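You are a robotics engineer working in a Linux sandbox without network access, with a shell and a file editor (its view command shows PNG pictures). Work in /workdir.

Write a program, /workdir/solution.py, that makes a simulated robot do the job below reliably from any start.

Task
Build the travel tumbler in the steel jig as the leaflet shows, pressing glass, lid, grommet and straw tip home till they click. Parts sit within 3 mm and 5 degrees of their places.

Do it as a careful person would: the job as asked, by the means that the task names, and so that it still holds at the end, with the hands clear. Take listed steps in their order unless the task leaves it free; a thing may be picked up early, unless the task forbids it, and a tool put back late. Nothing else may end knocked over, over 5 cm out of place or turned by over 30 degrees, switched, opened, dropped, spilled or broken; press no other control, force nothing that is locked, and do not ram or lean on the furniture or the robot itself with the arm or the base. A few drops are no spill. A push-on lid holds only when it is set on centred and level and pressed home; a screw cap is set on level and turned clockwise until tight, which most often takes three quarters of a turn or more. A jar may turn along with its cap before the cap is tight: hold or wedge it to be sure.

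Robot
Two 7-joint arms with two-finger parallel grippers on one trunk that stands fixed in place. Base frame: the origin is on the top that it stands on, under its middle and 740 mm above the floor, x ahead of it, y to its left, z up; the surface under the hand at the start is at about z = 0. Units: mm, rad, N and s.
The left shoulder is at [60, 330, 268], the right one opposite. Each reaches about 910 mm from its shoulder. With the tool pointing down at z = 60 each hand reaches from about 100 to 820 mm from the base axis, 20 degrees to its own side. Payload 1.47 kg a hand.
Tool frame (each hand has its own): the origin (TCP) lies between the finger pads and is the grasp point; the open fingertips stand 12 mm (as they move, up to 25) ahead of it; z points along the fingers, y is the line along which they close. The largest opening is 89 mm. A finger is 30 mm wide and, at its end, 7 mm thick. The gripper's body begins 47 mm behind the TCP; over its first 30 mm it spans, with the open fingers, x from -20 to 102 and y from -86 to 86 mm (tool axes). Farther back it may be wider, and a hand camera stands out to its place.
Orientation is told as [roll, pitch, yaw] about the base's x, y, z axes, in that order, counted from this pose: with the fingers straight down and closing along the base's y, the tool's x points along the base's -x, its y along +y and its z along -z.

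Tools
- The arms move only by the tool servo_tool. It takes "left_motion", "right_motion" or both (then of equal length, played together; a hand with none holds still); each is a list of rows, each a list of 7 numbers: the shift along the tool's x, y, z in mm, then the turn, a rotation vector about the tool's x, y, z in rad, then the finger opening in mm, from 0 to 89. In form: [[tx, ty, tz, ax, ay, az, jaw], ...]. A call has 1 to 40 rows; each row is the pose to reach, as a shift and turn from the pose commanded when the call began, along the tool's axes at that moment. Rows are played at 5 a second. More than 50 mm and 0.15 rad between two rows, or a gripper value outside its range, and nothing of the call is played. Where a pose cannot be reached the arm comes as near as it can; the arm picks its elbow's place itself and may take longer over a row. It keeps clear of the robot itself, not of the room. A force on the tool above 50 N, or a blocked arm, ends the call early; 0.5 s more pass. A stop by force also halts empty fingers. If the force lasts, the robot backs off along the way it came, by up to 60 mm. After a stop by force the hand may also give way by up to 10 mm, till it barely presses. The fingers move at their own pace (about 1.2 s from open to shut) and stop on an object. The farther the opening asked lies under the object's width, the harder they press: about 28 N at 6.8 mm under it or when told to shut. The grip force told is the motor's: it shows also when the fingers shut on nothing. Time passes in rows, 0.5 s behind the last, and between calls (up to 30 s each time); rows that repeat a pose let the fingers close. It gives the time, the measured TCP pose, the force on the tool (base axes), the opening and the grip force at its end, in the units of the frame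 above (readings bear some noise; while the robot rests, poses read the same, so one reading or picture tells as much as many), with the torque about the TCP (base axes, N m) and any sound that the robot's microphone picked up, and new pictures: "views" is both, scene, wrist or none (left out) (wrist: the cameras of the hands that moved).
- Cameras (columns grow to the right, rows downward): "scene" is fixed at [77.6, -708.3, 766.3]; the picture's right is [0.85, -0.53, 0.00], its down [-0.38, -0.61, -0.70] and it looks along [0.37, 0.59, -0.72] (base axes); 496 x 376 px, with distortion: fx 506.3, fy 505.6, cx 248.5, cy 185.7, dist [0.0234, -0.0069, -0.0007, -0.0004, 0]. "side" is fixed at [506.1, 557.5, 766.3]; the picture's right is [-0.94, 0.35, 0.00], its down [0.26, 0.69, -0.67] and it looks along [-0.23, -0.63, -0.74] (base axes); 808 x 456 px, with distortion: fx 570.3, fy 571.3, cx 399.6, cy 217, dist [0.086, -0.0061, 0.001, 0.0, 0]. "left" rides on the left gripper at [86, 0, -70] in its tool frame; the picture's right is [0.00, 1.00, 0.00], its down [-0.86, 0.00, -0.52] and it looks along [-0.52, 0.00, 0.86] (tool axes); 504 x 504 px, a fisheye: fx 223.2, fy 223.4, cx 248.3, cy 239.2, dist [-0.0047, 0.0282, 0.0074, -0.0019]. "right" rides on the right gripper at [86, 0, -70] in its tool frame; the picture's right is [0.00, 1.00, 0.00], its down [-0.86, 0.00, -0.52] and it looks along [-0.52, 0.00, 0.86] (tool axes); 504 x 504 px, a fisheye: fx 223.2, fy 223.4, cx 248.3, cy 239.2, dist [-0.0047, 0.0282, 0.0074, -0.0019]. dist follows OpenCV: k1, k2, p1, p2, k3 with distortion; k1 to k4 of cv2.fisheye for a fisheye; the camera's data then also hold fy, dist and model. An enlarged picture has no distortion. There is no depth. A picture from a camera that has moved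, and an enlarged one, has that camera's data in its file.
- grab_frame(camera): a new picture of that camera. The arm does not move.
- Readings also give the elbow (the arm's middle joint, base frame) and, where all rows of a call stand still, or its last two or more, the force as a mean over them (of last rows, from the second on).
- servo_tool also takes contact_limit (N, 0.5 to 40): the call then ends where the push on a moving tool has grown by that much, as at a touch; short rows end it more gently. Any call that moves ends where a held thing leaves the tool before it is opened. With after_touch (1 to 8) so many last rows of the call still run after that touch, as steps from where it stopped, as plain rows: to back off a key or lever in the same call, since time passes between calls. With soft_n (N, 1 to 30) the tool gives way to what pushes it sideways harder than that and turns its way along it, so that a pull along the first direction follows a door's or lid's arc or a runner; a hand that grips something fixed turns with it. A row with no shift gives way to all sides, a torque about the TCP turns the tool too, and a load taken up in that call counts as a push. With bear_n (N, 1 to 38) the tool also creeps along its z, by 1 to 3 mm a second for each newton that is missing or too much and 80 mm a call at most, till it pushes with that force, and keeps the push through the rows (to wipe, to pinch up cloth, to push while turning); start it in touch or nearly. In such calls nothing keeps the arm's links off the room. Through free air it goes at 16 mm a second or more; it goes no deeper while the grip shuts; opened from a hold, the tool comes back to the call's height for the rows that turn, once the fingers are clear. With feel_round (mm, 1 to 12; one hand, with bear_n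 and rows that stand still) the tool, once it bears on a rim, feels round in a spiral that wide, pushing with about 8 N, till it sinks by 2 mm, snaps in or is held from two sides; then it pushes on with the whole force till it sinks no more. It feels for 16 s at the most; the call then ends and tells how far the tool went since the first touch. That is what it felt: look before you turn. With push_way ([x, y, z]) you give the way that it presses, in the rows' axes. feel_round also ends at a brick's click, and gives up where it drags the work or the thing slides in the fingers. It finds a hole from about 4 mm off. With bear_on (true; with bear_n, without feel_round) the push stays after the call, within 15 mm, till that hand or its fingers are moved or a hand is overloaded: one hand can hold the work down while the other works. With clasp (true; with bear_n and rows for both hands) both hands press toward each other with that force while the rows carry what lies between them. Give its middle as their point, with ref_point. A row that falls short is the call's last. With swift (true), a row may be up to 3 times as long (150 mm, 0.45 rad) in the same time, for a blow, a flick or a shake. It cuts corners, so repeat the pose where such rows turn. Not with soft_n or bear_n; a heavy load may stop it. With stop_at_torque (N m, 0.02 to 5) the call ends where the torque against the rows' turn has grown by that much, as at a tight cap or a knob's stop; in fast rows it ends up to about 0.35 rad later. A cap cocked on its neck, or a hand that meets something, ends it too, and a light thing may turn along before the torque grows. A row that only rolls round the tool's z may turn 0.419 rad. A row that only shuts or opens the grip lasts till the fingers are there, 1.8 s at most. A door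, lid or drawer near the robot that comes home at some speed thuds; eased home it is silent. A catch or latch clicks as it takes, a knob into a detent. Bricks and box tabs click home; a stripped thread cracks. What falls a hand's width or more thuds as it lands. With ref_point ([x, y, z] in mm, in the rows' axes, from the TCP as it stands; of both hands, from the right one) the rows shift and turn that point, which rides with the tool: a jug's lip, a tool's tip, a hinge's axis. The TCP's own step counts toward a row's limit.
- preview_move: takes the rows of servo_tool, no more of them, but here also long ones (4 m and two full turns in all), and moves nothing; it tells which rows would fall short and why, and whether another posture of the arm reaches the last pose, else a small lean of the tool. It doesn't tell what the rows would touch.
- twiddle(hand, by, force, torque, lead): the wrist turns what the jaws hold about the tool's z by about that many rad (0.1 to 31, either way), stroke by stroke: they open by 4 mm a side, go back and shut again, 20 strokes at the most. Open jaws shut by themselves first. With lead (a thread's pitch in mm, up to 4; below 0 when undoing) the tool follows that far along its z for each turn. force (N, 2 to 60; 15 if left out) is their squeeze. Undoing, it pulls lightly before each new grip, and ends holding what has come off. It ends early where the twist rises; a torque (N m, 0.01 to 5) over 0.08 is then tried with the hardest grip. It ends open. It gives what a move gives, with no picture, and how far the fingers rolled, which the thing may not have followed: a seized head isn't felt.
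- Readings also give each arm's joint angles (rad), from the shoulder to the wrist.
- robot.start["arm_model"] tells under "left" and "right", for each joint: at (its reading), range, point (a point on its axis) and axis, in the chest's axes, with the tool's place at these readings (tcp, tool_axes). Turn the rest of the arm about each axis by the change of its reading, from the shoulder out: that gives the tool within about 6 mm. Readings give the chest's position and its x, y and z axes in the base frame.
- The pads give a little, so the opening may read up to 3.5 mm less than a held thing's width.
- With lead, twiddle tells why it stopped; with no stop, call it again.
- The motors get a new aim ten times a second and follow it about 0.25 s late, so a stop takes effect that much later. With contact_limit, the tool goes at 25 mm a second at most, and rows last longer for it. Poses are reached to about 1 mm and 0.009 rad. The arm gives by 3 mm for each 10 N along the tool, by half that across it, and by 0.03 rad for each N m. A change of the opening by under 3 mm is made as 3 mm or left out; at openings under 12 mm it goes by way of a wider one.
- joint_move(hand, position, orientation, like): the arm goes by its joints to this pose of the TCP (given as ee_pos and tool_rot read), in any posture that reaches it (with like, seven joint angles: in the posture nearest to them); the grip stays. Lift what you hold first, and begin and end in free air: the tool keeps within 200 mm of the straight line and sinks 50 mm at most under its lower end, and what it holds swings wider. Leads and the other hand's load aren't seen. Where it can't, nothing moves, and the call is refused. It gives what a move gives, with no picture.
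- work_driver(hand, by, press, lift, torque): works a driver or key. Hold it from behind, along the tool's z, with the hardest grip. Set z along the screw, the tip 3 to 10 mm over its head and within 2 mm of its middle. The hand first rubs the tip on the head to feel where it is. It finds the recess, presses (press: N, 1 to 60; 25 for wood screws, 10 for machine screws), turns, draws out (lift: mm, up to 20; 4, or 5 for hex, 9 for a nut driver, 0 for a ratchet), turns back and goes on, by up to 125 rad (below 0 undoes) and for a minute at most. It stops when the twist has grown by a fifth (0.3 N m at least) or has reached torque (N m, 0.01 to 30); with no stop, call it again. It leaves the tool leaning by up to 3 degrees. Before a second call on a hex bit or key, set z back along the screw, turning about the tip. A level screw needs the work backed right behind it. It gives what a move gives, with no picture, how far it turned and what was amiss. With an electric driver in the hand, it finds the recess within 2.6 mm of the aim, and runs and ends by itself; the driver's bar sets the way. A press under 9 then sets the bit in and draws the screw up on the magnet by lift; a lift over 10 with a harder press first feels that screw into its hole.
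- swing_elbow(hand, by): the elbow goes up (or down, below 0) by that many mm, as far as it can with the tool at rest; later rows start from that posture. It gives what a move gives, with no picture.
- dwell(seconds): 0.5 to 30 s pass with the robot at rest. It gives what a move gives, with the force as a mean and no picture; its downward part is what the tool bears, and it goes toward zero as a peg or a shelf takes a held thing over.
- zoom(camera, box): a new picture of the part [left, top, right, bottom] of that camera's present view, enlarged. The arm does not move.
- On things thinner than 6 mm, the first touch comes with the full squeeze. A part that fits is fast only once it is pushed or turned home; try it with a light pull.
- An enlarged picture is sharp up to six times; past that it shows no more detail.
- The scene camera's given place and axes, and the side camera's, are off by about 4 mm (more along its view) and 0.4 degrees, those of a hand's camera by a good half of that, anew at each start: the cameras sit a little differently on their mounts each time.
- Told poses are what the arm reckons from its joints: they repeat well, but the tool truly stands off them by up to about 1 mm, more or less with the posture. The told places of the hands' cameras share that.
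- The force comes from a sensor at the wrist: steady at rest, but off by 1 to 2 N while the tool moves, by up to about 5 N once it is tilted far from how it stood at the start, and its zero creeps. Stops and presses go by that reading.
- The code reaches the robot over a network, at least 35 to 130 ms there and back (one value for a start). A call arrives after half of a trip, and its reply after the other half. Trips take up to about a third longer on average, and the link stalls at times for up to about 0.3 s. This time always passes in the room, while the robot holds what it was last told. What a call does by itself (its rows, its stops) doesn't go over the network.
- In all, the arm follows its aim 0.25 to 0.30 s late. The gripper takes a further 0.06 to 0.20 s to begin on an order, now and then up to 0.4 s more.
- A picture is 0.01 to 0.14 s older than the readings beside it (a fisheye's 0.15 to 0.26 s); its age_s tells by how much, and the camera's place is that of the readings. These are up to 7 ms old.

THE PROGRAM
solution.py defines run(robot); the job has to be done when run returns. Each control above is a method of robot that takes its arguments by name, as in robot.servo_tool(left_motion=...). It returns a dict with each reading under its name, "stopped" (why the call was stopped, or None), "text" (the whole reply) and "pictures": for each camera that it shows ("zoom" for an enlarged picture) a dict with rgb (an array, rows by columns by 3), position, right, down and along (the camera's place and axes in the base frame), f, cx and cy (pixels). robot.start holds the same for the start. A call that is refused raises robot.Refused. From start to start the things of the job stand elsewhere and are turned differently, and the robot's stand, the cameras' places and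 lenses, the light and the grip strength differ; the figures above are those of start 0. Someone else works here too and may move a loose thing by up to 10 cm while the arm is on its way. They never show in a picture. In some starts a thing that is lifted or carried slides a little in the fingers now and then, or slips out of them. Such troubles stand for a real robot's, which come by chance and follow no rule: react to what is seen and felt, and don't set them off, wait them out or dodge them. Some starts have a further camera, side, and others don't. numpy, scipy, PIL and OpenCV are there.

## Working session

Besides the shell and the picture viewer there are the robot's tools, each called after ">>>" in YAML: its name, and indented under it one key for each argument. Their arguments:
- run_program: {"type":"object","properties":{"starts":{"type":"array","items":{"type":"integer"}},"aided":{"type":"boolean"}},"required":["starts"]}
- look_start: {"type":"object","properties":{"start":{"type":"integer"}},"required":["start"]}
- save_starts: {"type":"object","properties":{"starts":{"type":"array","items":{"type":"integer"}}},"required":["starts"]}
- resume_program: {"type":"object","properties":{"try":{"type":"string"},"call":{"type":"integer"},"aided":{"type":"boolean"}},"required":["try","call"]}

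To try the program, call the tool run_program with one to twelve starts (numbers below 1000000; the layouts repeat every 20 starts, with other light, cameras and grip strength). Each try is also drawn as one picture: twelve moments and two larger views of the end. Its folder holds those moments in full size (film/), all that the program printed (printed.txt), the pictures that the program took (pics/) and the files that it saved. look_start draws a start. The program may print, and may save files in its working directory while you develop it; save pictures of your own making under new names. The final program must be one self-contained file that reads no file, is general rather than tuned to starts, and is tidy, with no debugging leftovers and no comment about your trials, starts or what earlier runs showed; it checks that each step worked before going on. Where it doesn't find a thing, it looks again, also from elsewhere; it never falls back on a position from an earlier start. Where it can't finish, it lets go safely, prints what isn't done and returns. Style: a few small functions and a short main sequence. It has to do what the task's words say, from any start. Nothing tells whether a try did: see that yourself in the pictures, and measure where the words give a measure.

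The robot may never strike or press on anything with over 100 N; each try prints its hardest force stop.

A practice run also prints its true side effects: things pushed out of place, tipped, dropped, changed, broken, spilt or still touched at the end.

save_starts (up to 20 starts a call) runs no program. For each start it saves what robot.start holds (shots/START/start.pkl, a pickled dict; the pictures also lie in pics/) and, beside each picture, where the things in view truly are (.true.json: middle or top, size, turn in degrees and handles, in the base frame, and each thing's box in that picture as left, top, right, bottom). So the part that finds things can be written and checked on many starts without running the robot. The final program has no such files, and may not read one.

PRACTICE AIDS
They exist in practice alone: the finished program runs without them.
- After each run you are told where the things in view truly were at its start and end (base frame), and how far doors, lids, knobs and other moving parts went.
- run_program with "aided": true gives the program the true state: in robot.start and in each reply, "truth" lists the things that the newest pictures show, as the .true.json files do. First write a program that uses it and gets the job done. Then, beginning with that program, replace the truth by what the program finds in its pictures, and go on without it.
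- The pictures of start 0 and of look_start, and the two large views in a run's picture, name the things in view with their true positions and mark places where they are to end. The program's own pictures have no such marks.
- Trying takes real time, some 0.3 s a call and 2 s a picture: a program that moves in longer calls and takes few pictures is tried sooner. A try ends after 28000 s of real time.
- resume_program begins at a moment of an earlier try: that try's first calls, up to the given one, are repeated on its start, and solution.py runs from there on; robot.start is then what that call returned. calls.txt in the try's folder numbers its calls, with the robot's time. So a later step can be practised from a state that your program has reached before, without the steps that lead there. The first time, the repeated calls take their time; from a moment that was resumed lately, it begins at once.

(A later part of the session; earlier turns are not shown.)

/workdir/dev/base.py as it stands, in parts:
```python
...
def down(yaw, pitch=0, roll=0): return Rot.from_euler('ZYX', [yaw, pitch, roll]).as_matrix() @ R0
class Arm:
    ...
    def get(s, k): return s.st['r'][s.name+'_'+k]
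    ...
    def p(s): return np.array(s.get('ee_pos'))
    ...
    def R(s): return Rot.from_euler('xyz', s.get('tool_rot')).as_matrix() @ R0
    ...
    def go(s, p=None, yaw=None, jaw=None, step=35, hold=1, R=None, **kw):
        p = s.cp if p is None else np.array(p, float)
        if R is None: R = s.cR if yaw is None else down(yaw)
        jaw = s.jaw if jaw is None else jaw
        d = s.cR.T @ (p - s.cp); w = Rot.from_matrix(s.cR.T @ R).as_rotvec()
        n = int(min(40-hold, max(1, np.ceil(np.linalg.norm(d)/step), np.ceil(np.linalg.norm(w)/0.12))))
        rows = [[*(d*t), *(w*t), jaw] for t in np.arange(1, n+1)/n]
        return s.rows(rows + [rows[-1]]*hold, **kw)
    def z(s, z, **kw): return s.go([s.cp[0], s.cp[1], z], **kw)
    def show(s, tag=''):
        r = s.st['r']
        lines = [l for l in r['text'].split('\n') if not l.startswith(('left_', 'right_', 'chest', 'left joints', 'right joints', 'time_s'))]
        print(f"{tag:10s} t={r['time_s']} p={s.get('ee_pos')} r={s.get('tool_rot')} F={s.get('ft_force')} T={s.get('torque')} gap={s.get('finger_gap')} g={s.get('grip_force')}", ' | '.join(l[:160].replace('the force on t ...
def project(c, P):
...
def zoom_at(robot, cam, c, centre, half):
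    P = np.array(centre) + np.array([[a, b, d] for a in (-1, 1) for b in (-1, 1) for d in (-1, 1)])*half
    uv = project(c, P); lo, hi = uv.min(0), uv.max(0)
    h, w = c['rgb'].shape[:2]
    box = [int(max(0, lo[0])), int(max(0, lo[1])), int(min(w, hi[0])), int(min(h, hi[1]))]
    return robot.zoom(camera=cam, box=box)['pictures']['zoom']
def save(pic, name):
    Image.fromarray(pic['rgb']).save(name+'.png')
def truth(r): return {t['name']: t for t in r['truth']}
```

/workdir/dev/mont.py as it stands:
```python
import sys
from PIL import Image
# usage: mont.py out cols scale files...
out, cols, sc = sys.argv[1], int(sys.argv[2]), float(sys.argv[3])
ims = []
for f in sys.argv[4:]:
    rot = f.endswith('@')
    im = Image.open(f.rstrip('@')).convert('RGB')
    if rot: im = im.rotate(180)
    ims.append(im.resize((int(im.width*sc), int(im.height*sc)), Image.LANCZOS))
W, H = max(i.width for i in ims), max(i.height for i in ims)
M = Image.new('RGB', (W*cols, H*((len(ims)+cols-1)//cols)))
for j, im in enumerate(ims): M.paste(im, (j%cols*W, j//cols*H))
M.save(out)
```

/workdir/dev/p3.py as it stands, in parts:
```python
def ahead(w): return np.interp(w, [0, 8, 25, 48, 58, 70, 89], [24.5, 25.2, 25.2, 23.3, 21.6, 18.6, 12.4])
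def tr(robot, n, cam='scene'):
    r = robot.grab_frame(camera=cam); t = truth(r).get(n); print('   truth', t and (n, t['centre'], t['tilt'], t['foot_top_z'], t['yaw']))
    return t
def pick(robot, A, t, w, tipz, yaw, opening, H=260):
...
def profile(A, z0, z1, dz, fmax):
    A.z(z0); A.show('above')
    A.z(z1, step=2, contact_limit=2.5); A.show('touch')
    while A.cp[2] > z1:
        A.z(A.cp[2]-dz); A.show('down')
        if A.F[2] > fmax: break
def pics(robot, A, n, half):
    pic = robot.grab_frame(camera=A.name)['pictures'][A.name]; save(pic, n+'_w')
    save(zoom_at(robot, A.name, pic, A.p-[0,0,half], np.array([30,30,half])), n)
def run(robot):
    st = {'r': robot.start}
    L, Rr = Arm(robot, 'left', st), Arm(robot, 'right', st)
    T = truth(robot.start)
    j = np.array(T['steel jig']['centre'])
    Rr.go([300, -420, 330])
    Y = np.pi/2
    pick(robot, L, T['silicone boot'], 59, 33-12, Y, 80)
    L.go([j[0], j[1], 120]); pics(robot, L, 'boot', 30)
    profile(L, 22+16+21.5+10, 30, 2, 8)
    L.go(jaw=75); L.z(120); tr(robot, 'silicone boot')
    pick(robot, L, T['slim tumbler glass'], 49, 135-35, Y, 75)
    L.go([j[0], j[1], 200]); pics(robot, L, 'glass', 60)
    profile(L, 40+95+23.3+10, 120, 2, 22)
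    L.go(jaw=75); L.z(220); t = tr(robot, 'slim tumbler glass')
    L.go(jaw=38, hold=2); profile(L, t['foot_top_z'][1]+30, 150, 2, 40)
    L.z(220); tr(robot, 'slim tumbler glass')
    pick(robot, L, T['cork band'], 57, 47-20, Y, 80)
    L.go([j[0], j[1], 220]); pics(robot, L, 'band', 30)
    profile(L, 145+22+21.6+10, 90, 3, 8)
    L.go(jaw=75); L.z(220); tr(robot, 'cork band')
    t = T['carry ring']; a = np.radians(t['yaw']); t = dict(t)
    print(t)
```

```bash
cd /workdir && cat >> dev/base.py <<'EOF'
import builtins
def print(*a):
    with open('log.txt', 'a') as f: builtins.print(*a, file=f)
EOF
cat > dev/last.sh <<'EOF'
cd /workdir; d=$(ls -d runs/* | tail -1); echo $d; sed -e 's/ r=\[[^]]*\]//' -e 's/ T=\[[^]]*\]//' -e 's/ t=[0-9.]*//' -e 's/: the force on the tool changed.*//' $d/log.txt | cut -c1-${1:-220}
EOF
python3 - <<'EOF'
s=open('/workdir/dev/p3.py').read()
s=s[:s.index('def run')]+'''
def run(robot):
    st = {'r': robot.start}
    L, Rr = Arm(robot, 'left', st), Arm(robot, 'right', st)
    T = {}
    for c in ('scene', 'side', 'right'): T.update(truth(robot.grab_frame(camera=c)))
    j = np.array([200.3, 72.6])
    t = T['carry ring']; a = np.radians(t['yaw']); t = dict(t)
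    c = np.array(t['centre'])
    L.z(260); L.go([c[0], c[1], 260], a)
    L.z(70); pics(robot, L, 'ring0', 30)
    L.z(6.5+21.6, step=10); L.go(jaw=49, hold=2); L.show('grip'); L.z(60, step=8); pics(robot, L, 'ring1', 20); L.z(220)
    L.go([j[0], j[1], 220], np.pi/2)
    profile(L, 146+21.6+12, 120, 3, 5)
    L.go(jaw=75); L.z(220); tr(robot, 'carry ring')
    L.go([300, 330, 300])
    Y = -np.pi/2
    pick(robot, Rr, T['tumbler lid'], 55, 32-12, Y, 75, 280)
    Rr.go([j[0], j[1], 230]); pics(robot, Rr, 'lid', 30)
    profile(Rr, 146+15+22+10, 150, 2, 22)
    Rr.go(jaw=75); Rr.z(220); t = tr(robot, 'tumbler lid')
    Rr.go(jaw=30, hold=2); profile(Rr, t['foot_top_z'][1]+30, 150, 3, 35)
    Rr.z(220); top = tr(robot, 'tumbler lid')['foot_top_z'][1]
    pick(robot, Rr, T['straw grommet'], 24, 24-8, Y, 50, 280)
    Rr.go([j[0], j[1], 240]); pics(robot, Rr, 'grommet', 30)
    profile(Rr, top+11+25+8, 150, 2, 15)
    Rr.go(jaw=45); Rr.z(230); t = tr(robot, 'straw grommet')
    Rr.go(jaw=6, hold=2); profile(Rr, t['foot_top_z'][1]+30, 150, 3, 30)
    Rr.z(230); top = tr(robot, 'straw grommet')['foot_top_z'][1]
    pick(robot, Rr, T['long steel straw'], 8, 200-25, Y, 40, 400)
    Rr.go([j[0], j[1], 400]); pics(robot, Rr, 'straw', 110)
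    Rr.z(top+170+25+8); Rr.z(300, step=2, contact_limit=2.5); Rr.show('in')
    profile(Rr, Rr.cp[2], 200, 2, 8)
    Rr.go(jaw=30); Rr.z(280); t = tr(robot, 'long steel straw'); pics(robot, Rr, 'straw2', 50)
'''
open('/workdir/dev/p4.py','w').write(s)
EOF
cat dev/base.py dev/p4.py > solution.py; tail -2 runs/006_start1/calls.txt
```

```text
74 112.2 s servo_tool
75 112.3 s grab_frame
```

>>> resume_program:
  try: "006_start1"
  call: 75
  aided: true

```text
start 1: the program ran to its end; ended at 273 s after 114 calls; force stops 0; side effects: none; picture: runs/007_start1/film.png
truly, at the start (base frame, mm): steel jig middle [200.0, 73.0, 11.0], turned 96.0 degrees; silicone boot middle [232.0, 242.0, 19.0], turned 91.0 degrees; cork band middle [342.0, 244.0, 26.0], turned 91.0 degrees; carry ring middle [230.0, 335.0, 11.0], turned 151.0 degrees; long steel straw middle [349.0, -251.0, 103.0], turned 91.0 degrees; slim tumbler glass middle [340.0, 338.0, 70.0], turned 91.0 degrees; tumbler lid middle [348.0, -159.0, 19.0], turned 91.0 degrees; straw grommet middle [238.0, -160.0, 15.0], turned 91.0 degrees; straw tip middle [239.0, -252.0, 21.0], turned 91.0 degrees; red lid tray middle [294.0, -207.0, 15.0], turned -89.0 degrees; tumbler leaflet middle [563.0, 52.0, 133.0], turned -91.0 degrees; tea towel middle [440.0, -499.0, 23.0], its own corners [[573.0, -412.0, 22.0], [556.0, -496.0, 1.0], [343.0, -536.0, 1.0], [464.0, -472.0, 45.0]], 24% lying open; red body tray middle [286.0, 290.0, 7.0], turned -89.0 degrees
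truly, at the end (base frame, mm): steel jig middle [200.0, 73.0, 11.0], turned 96.0 degrees; silicone boot middle [201.0, 74.0, 26.0], turned 93.0 degrees; cork band middle [201.0, 74.0, 95.0], turned 93.0 degrees; carry ring middle [230.0, 335.0, 11.0], turned 151.0 degrees; long steel straw middle [201.0, 73.0, 118.0], turned 87.0 degrees; slim tumbler glass middle [201.0, 74.0, 81.0], turned 92.0 degrees; tumbler lid middle [201.0, 74.0, 151.0], turned 91.0 degrees; straw grommet middle [201.0, 74.0, 164.0], turned 86.0 degrees; straw tip middle [239.0, -252.0, 21.0], turned 91.0 degrees; red body tray middle [286.0, 290.0, 7.0], turned -89.0 degrees; red lid tray middle [294.0, -207.0, 15.0], turned -89.0 degrees; tumbler leaflet middle [563.0, 52.0, 133.0], turned -91.0 degrees
```

```bash
bash /workdir/dev/last.sh
```

```text
runs/007_start1
grip       p=[230.6, 334.0, 47.0] F=[0.2, 0.0, 0.3] gap=48.8 g=0.1 
above      p=[200.9, 73.8, 179.8] F=[0.1, 0.1, 0.2] gap=48.8 g=0.1 
touch      p=[200.7, 72.8, 166.7] F=[-0.3, 0.2, 0.7] gap=49.2 g=0.2 stopped in row 9 (left hand): touch
down       p=[200.7, 72.0, 166.3] F=[-1.3, 0.6, 5.3] gap=49.7 g=0.9 
   truth ('carry ring', [230.0, 335.0, 11.0], 0, [5.0, 17.0], 151.0)
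   truth ('tumbler lid', [348.0, -159.0, 19.0], 0, [5.0, 32.0], 91.0)
grip       p=[347.9, -159.1, 42.5] F=[-0.3, -0.2, 0.6] gap=54.7 g=27.9 
lift       p=[347.7, -158.8, 280.4] F=[0.0, -0.3, -0.2] gap=54.7 g=27.5 
above      p=[200.6, 73.1, 193.4] F=[-0.4, -0.1, 0.0] gap=54.7 g=27.4 
touch      p=[200.2, 72.8, 175.8] F=[-0.3, -0.6, 0.8] gap=54.7 g=27.2 stopped in row 11 (right hand)
down       p=[200.3, 73.1, 175.8] F=[-0.6, -1.4, 4.1] gap=54.7 g=27.3 
down       p=[200.6, 73.8, 175.8] F=[-0.9, -2.2, 7.7] gap=54.7 g=26.9 
down       p=[201.1, 74.4, 175.9] F=[-1.3, -2.8, 10.9] gap=54.7 g=27.3 
down       p=[201.2, 74.6, 175.9] F=[-1.1, -2.9, 13.7] gap=54.7 g=27.3 
down       p=[201.2, 75.2, 175.7] F=[-1.3, -3.8, 17.2] gap=54.7 g=27.7 
down       p=[201.5, 76.3, 175.8] F=[-1.6, -3.9, 20.0] gap=54.7 g=27.1 
down       p=[201.8, 76.5, 174.6] F=[-1.9, -4.0, 21.5] gap=54.7 g=27.6 heard: snap
down       p=[201.5, 77.3, 173.6] F=[-1.4, -4.3, 22.6] gap=54.7 g=28.1 
   truth ('tumbler lid', [201.0, 73.0, 151.0], 0, [137.0, 164.0], 91.0)
above      p=[200.6, 72.5, 194.4] F=[-0.2, -0.1, 0.1] gap=29.9 g=0.0 
touch      p=[200.7, 73.4, 189.3] F=[-0.4, -0.5, 0.9] gap=29.9 g=0.1 stopped in row 5 (right hand)
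down       p=[200.9, 73.6, 189.3] F=[-0.8, -1.9, 5.9] gap=30.4 g=0.4 
down       p=[200.8, 73.9, 189.3] F=[-0.7, -3.0, 11.0] gap=30.4 g=0.5 
down       p=[201.2, 74.1, 189.4] F=[-1.9, -4.5, 16.2] gap=30.8 g=1.2 
down       p=[200.2, 75.4, 189.4] F=[-5.0, -5.9, 23.8] gap=29.2 g=5.8 
down       p=[200.0, 75.8, 189.7] F=[-4.9, -7.2, 28.2] gap=27.6 g=3.4 
down       p=[200.1, 76.3, 190.1] F=[-5.7, -8.3, 33.1] gap=28.3 g=5.1 
down       p=[200.4, 77.0, 190.0] F=[-5.7, -8.9, 37.0] gap=28.3 g=5.1 
   truth ('tumbler lid', [201.0, 74.0, 151.0], 0, [137.0, 164.0], 90.0)
   truth ('straw grommet', [238.0, -160.0, 15.0], 0, [5.0, 24.0], 91.0)
grip       p=[237.0, -160.4, 42.5] F=[-0.6, -0.9, 3.2] gap=18.9 g=7.5 
lift       p=[236.4, -160.4, 279.8] F=[0.2, -0.2, -0.3] gap=18.9 g=7.6 
above      p=[201.1, 72.4, 207.4] F=[-0.3, -0.1, 0.0] gap=23.7 g=20.2 
touch      p=[200.9, 73.2, 192.7] F=[-0.5, 0.3, 0.7] gap=23.7 g=28.0 stopped in row 9 (right hand)
down       p=[201.4, 73.2, 192.7] F=[-1.1, 0.5, 3.3] gap=23.7 g=27.3 
down       p=[201.5, 74.1, 192.7] F=[-1.3, -1.4, 7.4] gap=23.7 g=28.0 
down       p=[201.5, 74.2, 192.7] F=[-1.8, -1.9, 10.6] gap=23.7 g=27.9 
down       p=[201.8, 75.0, 192.6] F=[-2.1, -2.7, 14.0] gap=23.7 g=27.8 
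down       p=[202.0, 75.4, 192.6] F=[-2.3, -2.9, 17.0] gap=23.7 g=27.4 
   truth ('straw grommet', [201.0, 74.0, 165.0], 0, [155.0, 174.0], 86.0)
above      p=[201.0, 72.9, 204.4] F=[-0.1, -0.3, 0.2] gap=6.0 g=0.1 
touch      p=[201.2, 73.4, 199.5] F=[0.0, -0.1, 0.5] gap=6.0 g=0.2 stopped in row 4 (right hand)
down       p=[201.5, 74.3, 199.6] F=[-0.5, -1.2, 5.3] gap=6.0 g=0.0 
down       p=[201.7, 74.4, 199.5] F=[-1.2, -2.1, 10.3] gap=6.0 g=0.0 
down       p=[202.3, 75.1, 199.6] F=[-1.8, -3.0, 15.4] gap=6.0 g=0.1 
down       p=[202.4, 76.1, 199.6] F=[-1.4, -3.7, 19.9] gap=6.0 g=0.1 
down       p=[202.6, 76.2, 198.4] F=[-1.6, -4.4, 22.8] gap=6.9 g=1.1 heard: snap, pop
down       p=[202.1, 77.1, 199.2] F=[-2.9, -6.0, 28.9] gap=6.4 g=0.1 heard: snap
down       p=[202.4, 78.1, 199.3] F=[-3.6, -6.2, 33.6] gap=6.4 g=0.8 
   truth ('straw grommet', [201.0, 74.0, 164.0], 0, [154.0, 173.0], 86.0)
   truth ('long steel straw', [349.0, -251.0, 103.0], 0, [5.0, 200.0], 91.0)
grip       p=[348.1, -252.1, 201.3] F=[0.0, -0.3, 0.0] gap=8.1 g=28.0 
lift       p=[347.6, -251.2, 400.4] F=[0.0, -0.4, -0.4] gap=8.1 g=28.0 
in         p=[200.9, 73.7, 299.2] F=[0.0, -0.2, 0.0] gap=8.1 g=27.9 
above      p=[201.0, 73.7, 299.4] F=[0.1, -0.3, 0.2] gap=8.1 g=28.0 
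touch      p=[201.1, 73.8, 216.4] F=[-0.3, -0.6, 0.7] gap=8.1 g=28.0 stopped in row 35 (right hand)
down       p=[201.2, 74.1, 216.4] F=[-0.7, -1.6, 4.2] gap=8.1 g=27.5 
down       p=[201.9, 74.1, 216.6] F=[-1.6, -1.7, 7.3] gap=8.1 g=27.5 
down       p=[201.8, 74.5, 216.6] F=[-1.4, -2.5, 10.4] gap=8.1 g=28.3 
   truth ('long steel straw', [201.0, 73.0, 118.0], 0, [20.0, 215.0], 87.0)
```

```bash
cd /workdir && python3 - <<'EOF'
s=open('/workdir/dev/p3.py').read()
s=s[:s.index('def run')]+'''
def prev(robot, A, p, yaw):
    d = A.cR.T @ (np.array(p) - A.cp); w = Rot.from_matrix(A.cR.T @ down(yaw)).as_rotvec()
    d1 = A.cR.T @ (np.array([p[0], p[1], A.cp[2]]) - A.cp)
    r = robot.preview_move(**{A.name+'_motion': [[*map(float, d1), *map(float, w), 70.], [*map(float, d), *map(float, w), 70.]]})
    return r
def run(robot):
    st = {'r': robot.start}
    L, Rr = Arm(robot, 'left', st), Arm(robot, 'right', st)
    T = {}
    for c in ('scene', 'side', 'right'): T.update(truth(robot.grab_frame(camera=c)))
    j = np.array([201, 73.4])
    Y = -np.pi/2
    pick(robot, Rr, T['straw tip'], 15, 5+4, Y, 40, 290)
    Rr.go([j[0], j[1], 280]); pics(robot, Rr, 'tip', 30)
    profile(Rr, 215+4+25+8, 205, 2, 22)
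    print([k for k in st['r'] if not k.startswith(('left','right'))])
    Rr.go(jaw=40); Rr.z(290); t = tr(robot, 'straw tip')
    Rr.go(jaw=0, hold=2); profile(Rr, t['foot_top_z'][1]+30, 205, 3, 25)
    Rr.z(290); tr(robot, 'straw tip')
    Rr.go([300, -330, 330])
    for yaw in (30, 60, 90, 120, 151, 180, 240):
        r = prev(robot, L, [230, 335, 28], np.radians(yaw)); print(yaw, r['text'][:420])
    print(r.keys())
    L.go([230, 335, 200], np.radians(151)); L.z(60); print(L.get('joint angles'))
    L.z(28, step=10); L.show('low'); print(L.get('joint angles'), L.get('elbow'))
'''
open('/workdir/dev/p5.py','w').write(s)
EOF
cat dev/base.py dev/p5.py > solution.py; tail -1 runs/007_start1/calls.txt
```

```text
189 272.5 s zoom
```

>>> resume_program:
  try: "007_start1"
  call: 189
  aided: true

```text
start 1: the program ran to its end; ended at 337 s after 57 calls; force stops 0; side effects: none; picture: runs/008_start1/film.png
truly, at the start (base frame, mm): steel jig middle [200.0, 73.0, 11.0], turned 96.0 degrees; silicone boot middle [232.0, 242.0, 19.0], turned 91.0 degrees; cork band middle [342.0, 244.0, 26.0], turned 91.0 degrees; carry ring middle [230.0, 335.0, 11.0], turned 151.0 degrees; long steel straw middle [349.0, -251.0, 103.0], turned 91.0 degrees; slim tumbler glass middle [340.0, 338.0, 70.0], turned 91.0 degrees; tumbler lid middle [348.0, -159.0, 19.0], turned 91.0 degrees; straw grommet middle [238.0, -160.0, 15.0], turned 91.0 degrees; straw tip middle [239.0, -252.0, 21.0], turned 91.0 degrees; red lid tray middle [294.0, -207.0, 15.0], turned -89.0 degrees; tumbler leaflet middle [563.0, 52.0, 133.0], turned -91.0 degrees; tea towel middle [440.0, -499.0, 23.0], its own corners [[573.0, -412.0, 22.0], [556.0, -496.0, 1.0],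 [343.0, -536.0, 1.0], [464.0, -472.0, 45.0]], 24% lying open; red body tray middle [286.0, 290.0, 7.0], turned -89.0 degrees
truly, at the end (base frame, mm): steel jig middle [200.0, 73.0, 11.0], turned 96.0 degrees; silicone boot middle [201.0, 74.0, 26.0], turned 94.0 degrees; cork band middle [201.0, 75.0, 95.0], turned 90.0 degrees; carry ring middle [230.0, 335.0, 11.0], turned 151.0 degrees; long steel straw middle [200.0, 74.0, 117.0], turned 85.0 degrees; slim tumbler glass middle [201.0, 74.0, 81.0], turned 93.0 degrees; tumbler lid middle [201.0, 74.0, 150.0], turned 91.0 degrees; straw grommet middle [201.0, 74.0, 163.0], turned 86.0 degrees; straw tip middle [201.0, 74.0, 219.0], turned 89.0 degrees; red body tray middle [286.0, 290.0, 7.0], turned -89.0 degrees; red lid tray middle [293.0, -207.0, 15.0], turned -89.0 degrees; tea towel middle [440.0, -499.0, 23.0], its own corners [[573.0, -412.0, 22.0], [556.0, -496.0, 1.0], [343.0, -536.0, 1.0], [464.0, -472.0, 45.0]], 24% lying open; tumbler leaflet middle [563.0, 52.0, 133.0], turned -91.0 degrees
```

```bash
bash /workdir/dev/last.sh 450
```

```text
runs/008_start1
   truth ('straw tip', [239.0, -252.0, 21.0], 0, [5.0, 37.0], 91.0)
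grip       p=[238.4, -252.8, 34.9] F=[0.0, -0.2, 0.1] gap=14.7 g=21.5 
lift       p=[238.4, -251.6, 290.7] F=[0.2, -0.5, 0.1] gap=14.7 g=21.6 
above      p=[201.4, 73.7, 251.7] F=[0.2, -0.2, 0.1] gap=14.7 g=21.8 
touch      p=[201.3, 74.0, 240.7] F=[0.2, -0.1, -0.2] gap=14.7 g=21.6 stopped in row 8 (right hand)
down       p=[202.0, 73.6, 240.0] F=[-0.1, 0.0, 1.1] gap=14.7 g=21.5 
down       p=[201.2, 73.7, 239.2] F=[-0.1, 0.0, 3.1] gap=14.7 g=21.7 
down       p=[201.7, 73.8, 237.9] F=[0.1, 0.0, 5.0] gap=14.7 g=22.0 
down       p=[201.7, 74.2, 237.0] F=[-0.2, -0.2, 6.7] gap=14.7 g=21.4 
down       p=[202.1, 74.5, 236.6] F=[-0.5, -0.5, 9.1] gap=14.7 g=21.6 
down       p=[201.9, 74.6, 233.1] F=[0.0, -0.2, 7.1] gap=14.7 g=21.2 heard: snap
down       p=[202.1, 74.8, 233.0] F=[-0.6, -0.8, 10.4] gap=14.7 g=21.8 
down       p=[201.9, 75.1, 233.0] F=[-0.5, -1.6, 13.9] gap=14.7 g=21.6 
down       p=[202.1, 75.9, 232.8] F=[-0.8, -2.7, 16.7] gap=14.7 g=21.9 
down       p=[202.4, 76.3, 232.1] F=[-0.2, -1.4, 18.2] gap=14.7 g=21.6 heard: pop
down       p=[202.5, 76.0, 231.6] F=[-1.3, -2.8, 20.5] gap=14.7 g=21.8 heard: snap
down       p=[202.2, 75.8, 229.6] F=[-1.3, -2.9, 20.5] gap=14.7 g=21.9 
down       p=[202.4, 76.4, 228.1] F=[-1.4, -2.7, 21.2] gap=14.7 g=22.0 
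down       p=[202.3, 76.6, 226.9] F=[-1.1, -3.4, 21.8] gap=14.7 g=21.5 
down       p=[202.2, 76.7, 223.5] F=[-1.2, -3.1, 20.8] gap=14.7 g=21.1 
down       p=[202.2, 76.9, 223.4] F=[-1.0, -3.3, 22.8] gap=14.7 g=21.1 
['stopped', 'text', 'time_s', 'chest position', 'chest axes', 'truth', 'pictures']
   truth ('straw tip', [201.0, 74.0, 219.0], 0, [203.0, 235.0], 89.0)
above      p=[201.7, 73.4, 265.0] F=[0.0, -0.4, 0.0] gap=0.0 g=22.2 
touch      p=[201.8, 73.7, 259.6] F=[-0.2, -0.2, 0.7] gap=0.0 g=22.3 stopped in row 5 (right hand)
down       p=[202.1, 74.3, 259.7] F=[-0.2, -0.4, 4.9] gap=0.0 g=22.9 
down       p=[202.3, 74.8, 259.5] F=[-0.2, -1.7, 10.0] gap=0.0 g=21.8 
down       p=[202.0, 75.4, 259.2] F=[-0.3, -2.5, 14.2] gap=0.0 g=22.3 
down       p=[202.1, 75.9, 259.2] F=[-0.5, -2.6, 17.5] gap=0.0 g=22.4 
down       p=[202.6, 76.8, 259.3] F=[-1.0, -3.4, 23.3] gap=0.0 g=21.9 
down       p=[202.7, 77.3, 259.2] F=[-1.3, -3.7, 26.4] gap=0.0 g=22.0 
   truth ('straw tip', [201.0, 74.0, 219.0], 1, [203.0, 235.0], 89.0)
30 left hand would fall short: row 2 (row 2: joint 2, 4 at its end (1 is at the shoulder); short by 12.0 mm and 0.0 rad; another posture of the arm reaches the last pose)
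60 left hand would fall short: row 2 (row 2: joint 2, 4 at its end (1 is at the shoulder); short by 12.0 mm and 0.0 rad; another posture of the arm reaches the last pose)
90 left hand would fall short: row 2 (row 2: joint 2, 4 at its end (1 is at the shoulder); short by 12.0 mm and 0.0 rad; another posture of the arm reaches the last pose)
120 left hand would fall short: row 2 (row 2: joint 2, 4 at its end (1 is at the shoulder); short by 12.0 mm and 0.0 rad; another posture of the arm reaches the last pose)
151 left hand would fall short: row 2 (row 2: joint 2, 4 at its end (1 is at the shoulder); short by 12.0 mm and 0.0 rad; another posture of the arm reaches the last pose)
180 left hand would fall short: row 2 (row 2: joint 2, 4 at its end (1 is at the shoulder); short by 12.0 mm and 0.0 rad; another posture of the arm reaches the last pose)
240 left hand would fall short: row 2 (row 2: joint 2, 4 at its end (1 is at the shoulder); short by 12.0 mm and 0.0 rad; another posture of the arm reaches the last pose)
dict_keys(['stopped', 'text', 'left hand would fall short', 'truth', 'pictures'])
[0.73, -1.691, -1.302, 3.163, -1.299, 1.684, 0.246]
low        p=[231.6, 335.0, 36.7] F=[0.3, 0.3, 0.3] gap=75.2 g=0.0 left hand out of reach, approached as far as the arm can: row 4 (row 4: joint 4 at its end (1 is at the shoulder); short by 9.0 mm and 0.0 rad)
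[0.742, -1.895, -1.576, 3.164, -1.566, 1.901, 0.257] [-109.0, 555.9, 174.0]
```

```bash
cd /workdir
python3 dev/mont.py tmp/a.png 4 0.8 runs/006_start1/{boot,glass,band}_w.png@ runs/007_start1/lid_w.png@ runs/007_start1/{grommet,straw,straw2}.png@ runs/008_start1/tip.png@
```

```text
(no output)
```

View /workdir/tmp/a.png

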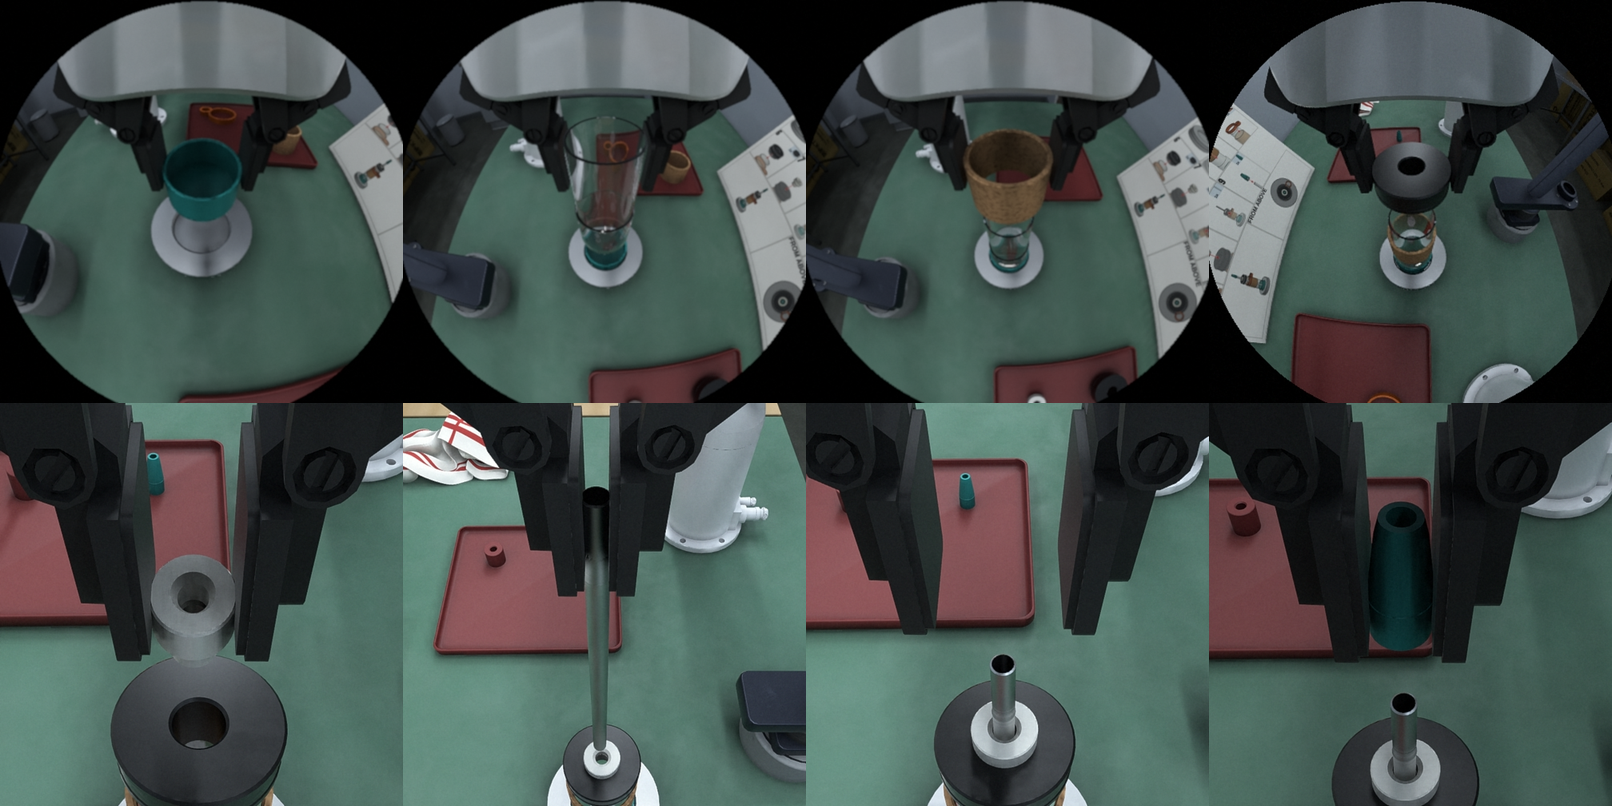

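```bash
cd /workdir && python3 - <<'EOF'
s=open('/workdir/dev/p3.py').read()
s=s[:s.index('def run')]+'''
def run(robot):
    st = {'r': robot.start}
    L, Rr = Arm(robot, 'left', st), Arm(robot, 'right', st)
    T = truth(robot.start)
    sc = robot.start['pictures']['scene']
    out = {}
    spot = np.array([300., -20, 290])
    los = spot - sc['position']; los /= np.linalg.norm(los)
    y = np.cross([0,0,1], los); y /= np.linalg.norm(y)
    Rr.go([330, -400, 330], -np.pi/2)
    jobs = [(L,'steel jig',0,0,0),(L,'silicone boot',59,8,80),(L,'carry ring',57,9,80),(L,'slim tumbler glass',49,20,75),(L,'cork band',57,15,80),
            (Rr,'tumbler lid',55,7,75),(Rr,'straw grommet',24,7,50),(Rr,'straw tip',15,26,40),(Rr,'long steel straw',8,25,40)]
    for A, n, w, depth, op in jobs:
        k = n.split()[-1]; t = T[n]; c = np.array(t['centre']); top = t['foot_top_z'][1]
        yaw = np.pi/2 if A is L else -np.pi/2
        if k == 'lid': L.z(330); L.go([330, 400, 330])
        A.z(300); A.go([c[0], c[1]+86*np.sin(yaw), 300], yaw, jaw=89); A.z(max(top+45, 250 if k == 'band' else 75))
        pic = robot.grab_frame(camera=A.name)['pictures'][A.name]
        h = np.array([t['size'][0]/2, t['size'][0]/2, 1])+1
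        out[k+'_top'] = zoom_at(robot, A.name, pic, [c[0], c[1], top], h); out[k+'_truth'] = t
        if not w: continue
        if k == 'ring': yaw = np.radians(t['yaw'])
        pick(robot, A, t, w, top-depth, yaw, op, 300)
        home = A.cp.copy()
        A.go(spot, np.radians(54 if A is L else -126))
        x = -los if A is L else los
        z = np.cross(x, y); z *= -np.sign(z[2])
        A.go(R=np.stack([x, np.cross(z, x), z], 1), hold=3)
        H = t['size'][2]
        mid = A.p + A.R[:, 2]*(ahead(w)-depth+H/2)
        half = max(H/2, t['size'][0]/2)
        uv = project(sc, mid)[0]; r = max(half*1.3*sc['f']/np.linalg.norm(mid-sc['position']), 30)
        out[k+'_side'] = robot.zoom(camera='scene', box=[int(uv[0]-r), int(uv[1]-r), int(uv[0]+r), int(uv[1]+r)])['pictures']['zoom']
        out[k+'_pose'] = (A.p, A.R, mid)
        A.go(spot, np.radians(54 if A is L else -126)); A.go(home, yaw)
        A.z(top-depth+ahead(w)+35); A.z(top-depth+ahead(w)-1, step=2, contact_limit=3); A.go(jaw=op)
        pickle.dump(out, open('data.pkl', 'wb'))
'''
open('/workdir/dev/p6.py','w').write(s)
EOF
cat dev/base.py dev/p6.py > solution.py
```

```text
(no output)
```

>>> run_program:
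  starts: [2]
  aided: true

```text
start 2: the program ran to its end; ended at 315 s after 179 calls; force stops 1, the hardest at 56 N; side effects: tumbler straw is still touched; picture: runs/009_start2/film.png
truly, at the start (base frame, mm): steel jig middle [278.0, 48.0, 11.0], turned -41.0 degrees; silicone boot middle [286.0, 234.0, 19.0], turned 100.0 degrees; cork band middle [394.0, 252.0, 26.0], turned 100.0 degrees; carry ring middle [270.0, 325.0, 11.0], turned 160.0 degrees; long steel straw middle [391.0, -249.0, 103.0], turned 88.0 degrees; slim tumbler glass middle [379.0, 345.0, 70.0], turned 100.0 degrees; tumbler lid middle [393.0, -157.0, 19.0], turned 88.0 degrees; straw grommet middle [283.0, -154.0, 15.0], turned 88.0 degrees; straw tip middle [281.0, -246.0, 21.0], turned 88.0 degrees; tumbler leaflet middle [591.0, 15.0, 133.0], turned -85.0 degrees; red lid tray middle [337.0, -202.0, 15.0], turned -92.0 degrees; red body tray middle [332.0, 289.0, 7.0], turned -80.0 degrees; tea towel middle [490.0, -499.0, 23.0], its own corners [[623.0, -412.0, 22.0], [606.0, -496.0, 1.0], [393.0, -536.0, 1.0], [514.0, -472.0, 45.0]], 24% lying open
truly, at the end (base frame, mm): steel jig middle [278.0, 48.0, 11.0], turned -41.0 degrees; silicone boot middle [287.0, 234.0, 19.0], turned 101.0 degrees; cork band middle [395.0, 253.0, 26.0], turned 101.0 degrees; carry ring middle [272.0, 326.0, 11.0], turned 160.0 degrees; long steel straw middle [388.0, -249.0, 126.0], turned 87.0 degrees; slim tumbler glass middle [379.0, 346.0, 70.0], turned 100.0 degrees; tumbler lid middle [394.0, -157.0, 19.0], turned 86.0 degrees; straw grommet middle [284.0, -154.0, 15.0], turned 90.0 degrees; straw tip middle [283.0, -246.0, 21.0], turned 89.0 degrees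; red lid tray middle [339.0, -203.0, 15.0], turned -91.0 degrees; tea towel middle [490.0, -499.0, 23.0], its own corners [[623.0, -412.0, 22.0], [606.0, -496.0, 1.0], [393.0, -536.0, 1.0], [514.0, -472.0, 45.0]], 24% lying open; red body tray middle [332.0, 289.0, 7.0], turned -80.0 degrees; tumbler leaflet middle [591.0, 15.0, 133.0], turned -85.0 degrees
```

```bash
cd /workdir && cat > dev/side.py <<'EOF'
exec(open('/workdir/dev/base.py').read().split('import builtins')[0])
D = pickle.load(open('/workdir/runs/009_start2/data.pkl', 'rb'))
tiles = []
for k, half in (('boot',36),('ring',36),('glass',72),('band',36),('lid',36),('grommet',18),('tip',18),('straw',105)):
    c = D[k+'_side']; p, R, mid = D[k+'_pose']
    N = 432; s = 2*half/N
    u, v = np.meshgrid((np.arange(N)-N/2)*s, (np.arange(N)-N/2)*s)
    P = mid + u[..., None]*R[:, 1] + v[..., None]*R[:, 2]
    uv = project(c, P.reshape(-1, 3)).reshape(N, N, 2).astype(np.float32)
    im = cv2.remap(c['rgb'], uv[..., 0], uv[..., 1], cv2.INTER_CUBIC)
    im = (255*(im/255.)**0.6).astype(np.uint8)
    step = 10 if half > 20 else 5
    for g in np.arange(-100, 101, step):
        q = int(N/2+g/s)
        if 0 <= q < N: im[q, ::6] = (255,255,0); im[::6, q] = (255,255,0)
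    tiles.append(im)
Image.fromarray(np.vstack([np.hstack(tiles[:4]), np.hstack(tiles[4:])])).save('/workdir/tmp/a.png')
EOF
python3 dev/side.py
```

```text
(no output)
```

View /workdir/tmp/a.png

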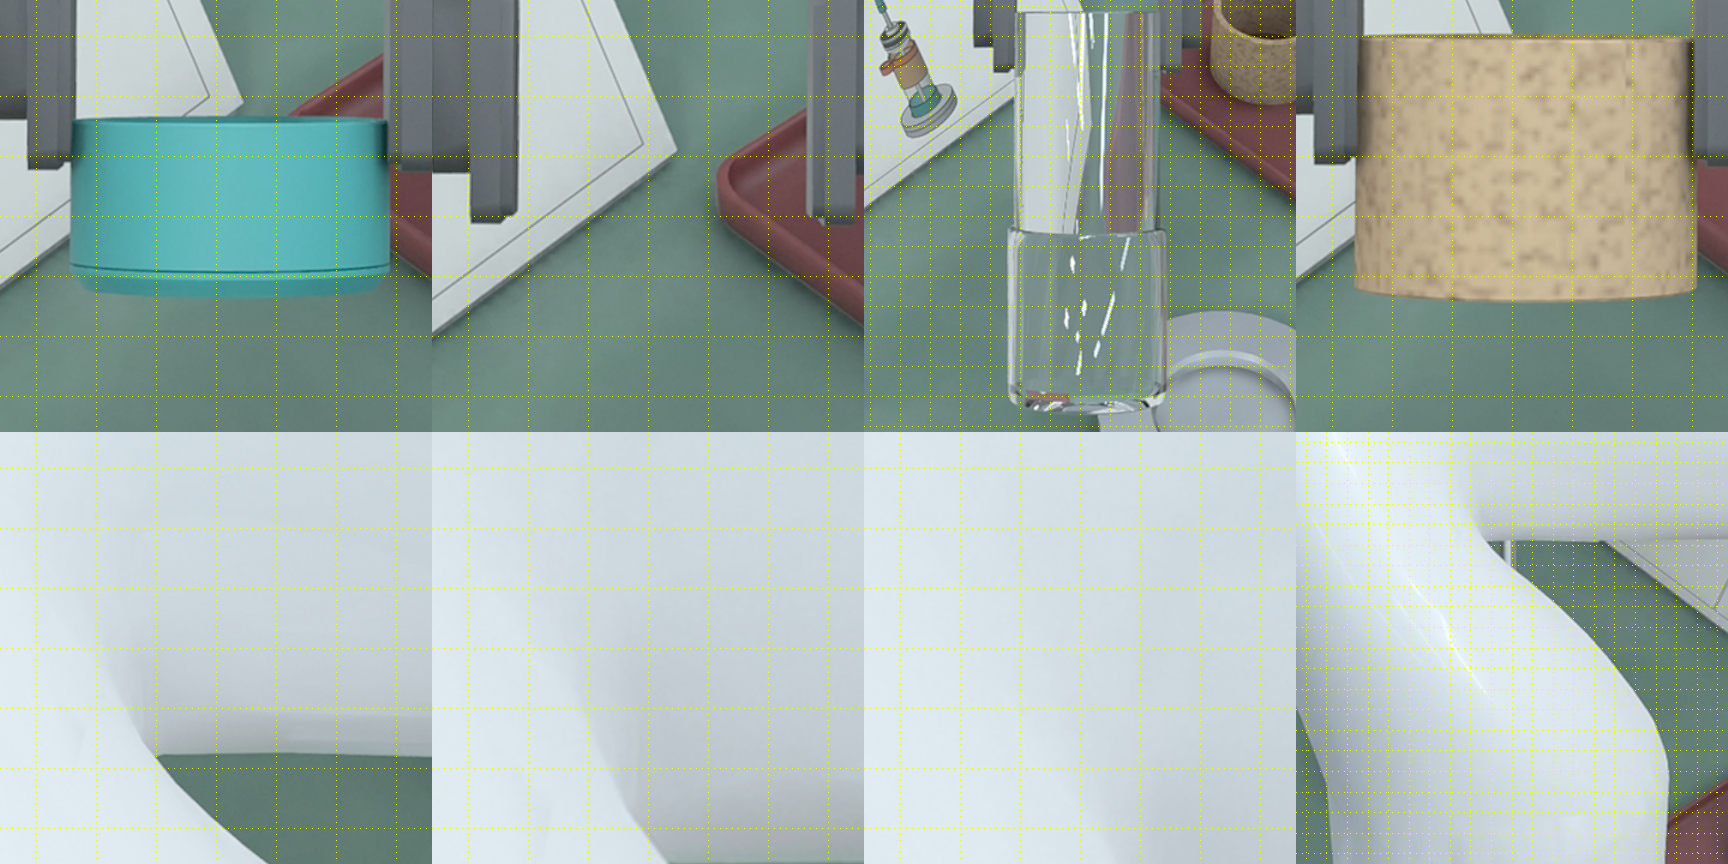

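```bash
cd /workdir && grep -v truth runs/009_start2/log.txt | sed -e 's/ r=\[[^]]*\]//' -e 's/ T=\[[^]]*\]//' | cut -c1-150; cat > dev/top.py <<'EOF'
exec(open('/workdir/dev/base.py').read().split('import builtins')[0])
from scipy.ndimage import map_coordinates, gaussian_filter1d
from scipy.optimize import minimize
from scipy.signal import find_peaks
D = pickle.load(open('/workdir/runs/009_start2/data.pkl', 'rb'))
tiles=[]
for k, R in (('jig',55),('boot',29.5),('ring',28.5),('glass',24.4),('band',28.5),('lid',27.5),('grommet',12),('tip',7.5),('straw',4)):
    c = D[k+'_top']; t = D[k+'_truth']; top = t['foot_top_z'][1]
    x0 = np.array(t['centre'][:2])
    if k == 'ring': x0 = x0 - 0*np.array([np.cos(np.radians(t['yaw'])), np.sin(np.radians(t['yaw']))])
    img = cv2.GaussianBlur(c['rgb'].astype(np.float32), (0,0), 0.8)
    rr = np.arange(R*.1, R*1.12, 0.05); a = np.linspace(0, 2*np.pi, 120, endpoint=False)
    def prof(xy):
        P = np.stack([xy[0]+rr[None]*np.cos(a)[:, None], xy[1]+rr[None]*np.sin(a)[:, None], np.full((len(a), len(rr)), top)], -1)
        uv = project(c, P.reshape(-1, 3)).reshape(len(a), len(rr), 2).astype(np.float32)
        v = cv2.remap(img, uv[..., 0], uv[..., 1], cv2.INTER_LINEAR, borderMode=cv2.BORDER_REPLICATE)
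        return np.sqrt(np.linalg.norm(np.gradient(v, axis=1), axis=2)).mean(0)**2
    rng = 14 if k == 'ring' else 4
    cand = [x0+[dx, dy] for dx in np.arange(-rng, rng+.1, 1) for dy in np.arange(-rng, rng+.1, 1)]
    best = max(cand, key=lambda q: (gaussian_filter1d(prof(q), 6)**3).sum())
    r = minimize(lambda q: -(prof(best+q)**3).sum(), [0,0], method='Nelder-Mead', options=dict(initial_simplex=[[0,0],[.4,0],[0,.4]]))
    xy = best+r.x; g = prof(xy); pk, _ = find_peaks(g, prominence=g.max()*.04)
    print(k, 'off', xy-x0, 'cam', c['position']-[*xy, top], 'mm/px %.3f' % ((c['position'][2]-top)/c['f']), [(round(float(rr[i]), 2), round(float(g[i]), 1)) for i in pk])
    N = 330; s = 2.3*R/N*(2 if k == 'ring' else 1)
    u, v = np.meshgrid((np.arange(N)-N/2)*s, (np.arange(N)-N/2)*s)
    uv = project(c, np.stack([xy[0]-v, xy[1]-u, np.full(u.shape, top)], -1).reshape(-1, 3)).reshape(N, N, 2).astype(np.float32)
    tiles.append(cv2.remap(c['rgb'], uv[..., 0], uv[..., 1], cv2.INTER_CUBIC))
tiles.append(tiles[0]*0)
Image.fromarray(np.vstack([np.hstack(tiles[:5]), np.hstack(tiles[5:])])).save('/workdir/tmp/a.png')
EOF
python3 dev/top.py
```

```text
grip       t=26.7 p=[286.1, 234.4, 47.1] F=[-0.3, 0.2, 1.6] gap=52.5 g=4.0 
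lift       t=30.8 p=[286.3, 234.0, 300.3] F=[-0.1, 0.1, -0.2] gap=52.5 g=3.6 
grip       t=67.2 p=[270.0, 325.2, 30.0] F=[0.2, -0.3, 0.4] gap=49.5 g=1.1 
lift       t=71.3 p=[269.5, 324.2, 300.3] F=[-0.3, -0.2, 0.1] gap=48.8 g=0.0 
grip       t=107.5 p=[378.9, 344.9, 138.0] F=[-0.1, -0.1, 0.3] gap=47.9 g=21.7 
lift       t=111.0 p=[378.6, 344.7, 299.8] F=[-0.4, -0.1, -1.1] gap=47.9 g=21.6 
grip       t=142.8 p=[394.2, 252.9, 53.6] F=[0.1, -0.2, 0.5] gap=56.1 g=21.3 
lift       t=146.9 p=[394.0, 252.1, 300.4] F=[0.0, -0.3, -0.1] gap=56.1 g=21.2 
grip       t=183.7 p=[392.5, -157.7, 46.8] F=[0.3, 0.0, 0.6] gap=54.8 g=27.1 stops so far: 1, the hardest at 56 N
lift       t=188.0 p=[392.8, -156.7, 300.4] F=[0.3, 0.1, -0.1] gap=54.8 g=27.5 stops so far: 1, the hardest at 56 N
grip       t=221.2 p=[282.9, -154.8, 43.5] F=[-0.8, -0.6, 3.3] gap=19.1 g=8.8 stops so far: 1, the hardest at 56 N
lift       t=225.3 p=[283.0, -153.6, 299.5] F=[0.1, 0.4, 0.3] gap=18.8 g=8.3 stops so far: 1, the hardest at 56 N
grip       t=259.4 p=[280.5, -246.2, 36.1] F=[0.0, 0.2, 0.0] gap=14.9 g=21.8 stops so far: 1, the hardest at 56 N
lift       t=263.4 p=[281.3, -245.5, 299.6] F=[0.1, 0.3, 0.1] gap=14.9 g=21.9 stops so far: 1, the hardest at 56 N
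grip       t=297.1 p=[394.9, -247.0, 199.8] F=[-1.4, 0.4, 0.2] gap=7.9 g=27.3 stops so far: 1, the hardest at 56 N
lift       t=300.1 p=[395.6, -247.1, 300.9] F=[0.1, 0.4, -0.3] gap=7.9 g=28.6 stops so far: 1, the hardest at 56 N
jig off [1.04 1.52] cam [ -0.74  -0.32 123.9 ] mm/px 0.372 [(27.8, 1.9), (29.7, 2.1), (32.1, 6.2), (54.55, 7.8)]
boot off [0.21 1.28] cam [ -1.01   0.02 116.1 ] mm/px 0.178 [(22.4, 1.5), (26.5, 7.8), (28.0, 3.8), (29.3, 9.1)]
ring off [11.73 -2.61] cam [-11.73   3.41 129.4 ] mm/px 0.242 [(24.55, 7.5), (25.75, 3.7), (28.3, 6.7)]
glass off [0.28 0.59] cam [  0.02   0.01 116.5 ] mm/px 0.159 [(10.34, 3.9), (11.89, 24.3), (16.69, 2.5), (17.09, 3.4), (21.09, 3.5), (22.19, 5.0), (24.04, 3.5)]
band off [0.9  0.95] cam [ -0.8    0.05 273.7 ] mm/px 0.166 [(21.6, 1.4), (24.65, 10.2), (25.8, 3.8), (28.4, 10.6)]
lid off [-0.76 -2.  ] cam [ 11.76   4.2  192.7 ] mm/px 0.162 [(8.4, 3.3), (9.45, 18.2), (26.45, 13.5), (27.3, 8.5)]
grommet off [ 0.56 -1.6 ] cam [ -1.36   0.4  120.9 ] mm/px 0.078 [(4.15, 11.8), (4.5, 37.4), (6.35, 16.7), (11.95, 12.5), (12.45, 49.7)]
tip off [-0.29 -1.53] cam [ -0.51   0.83 115.  ] mm/px 0.061 [(2.95, 44.1), (4.5, 17.9), (6.25, 6.2)]
straw off [-0.37 -0.34] cam [ -0.03   0.64 114.  ] mm/px 0.061 [(1.5, 4.9), (1.85, 6.6), (2.25, 15.5)]
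```

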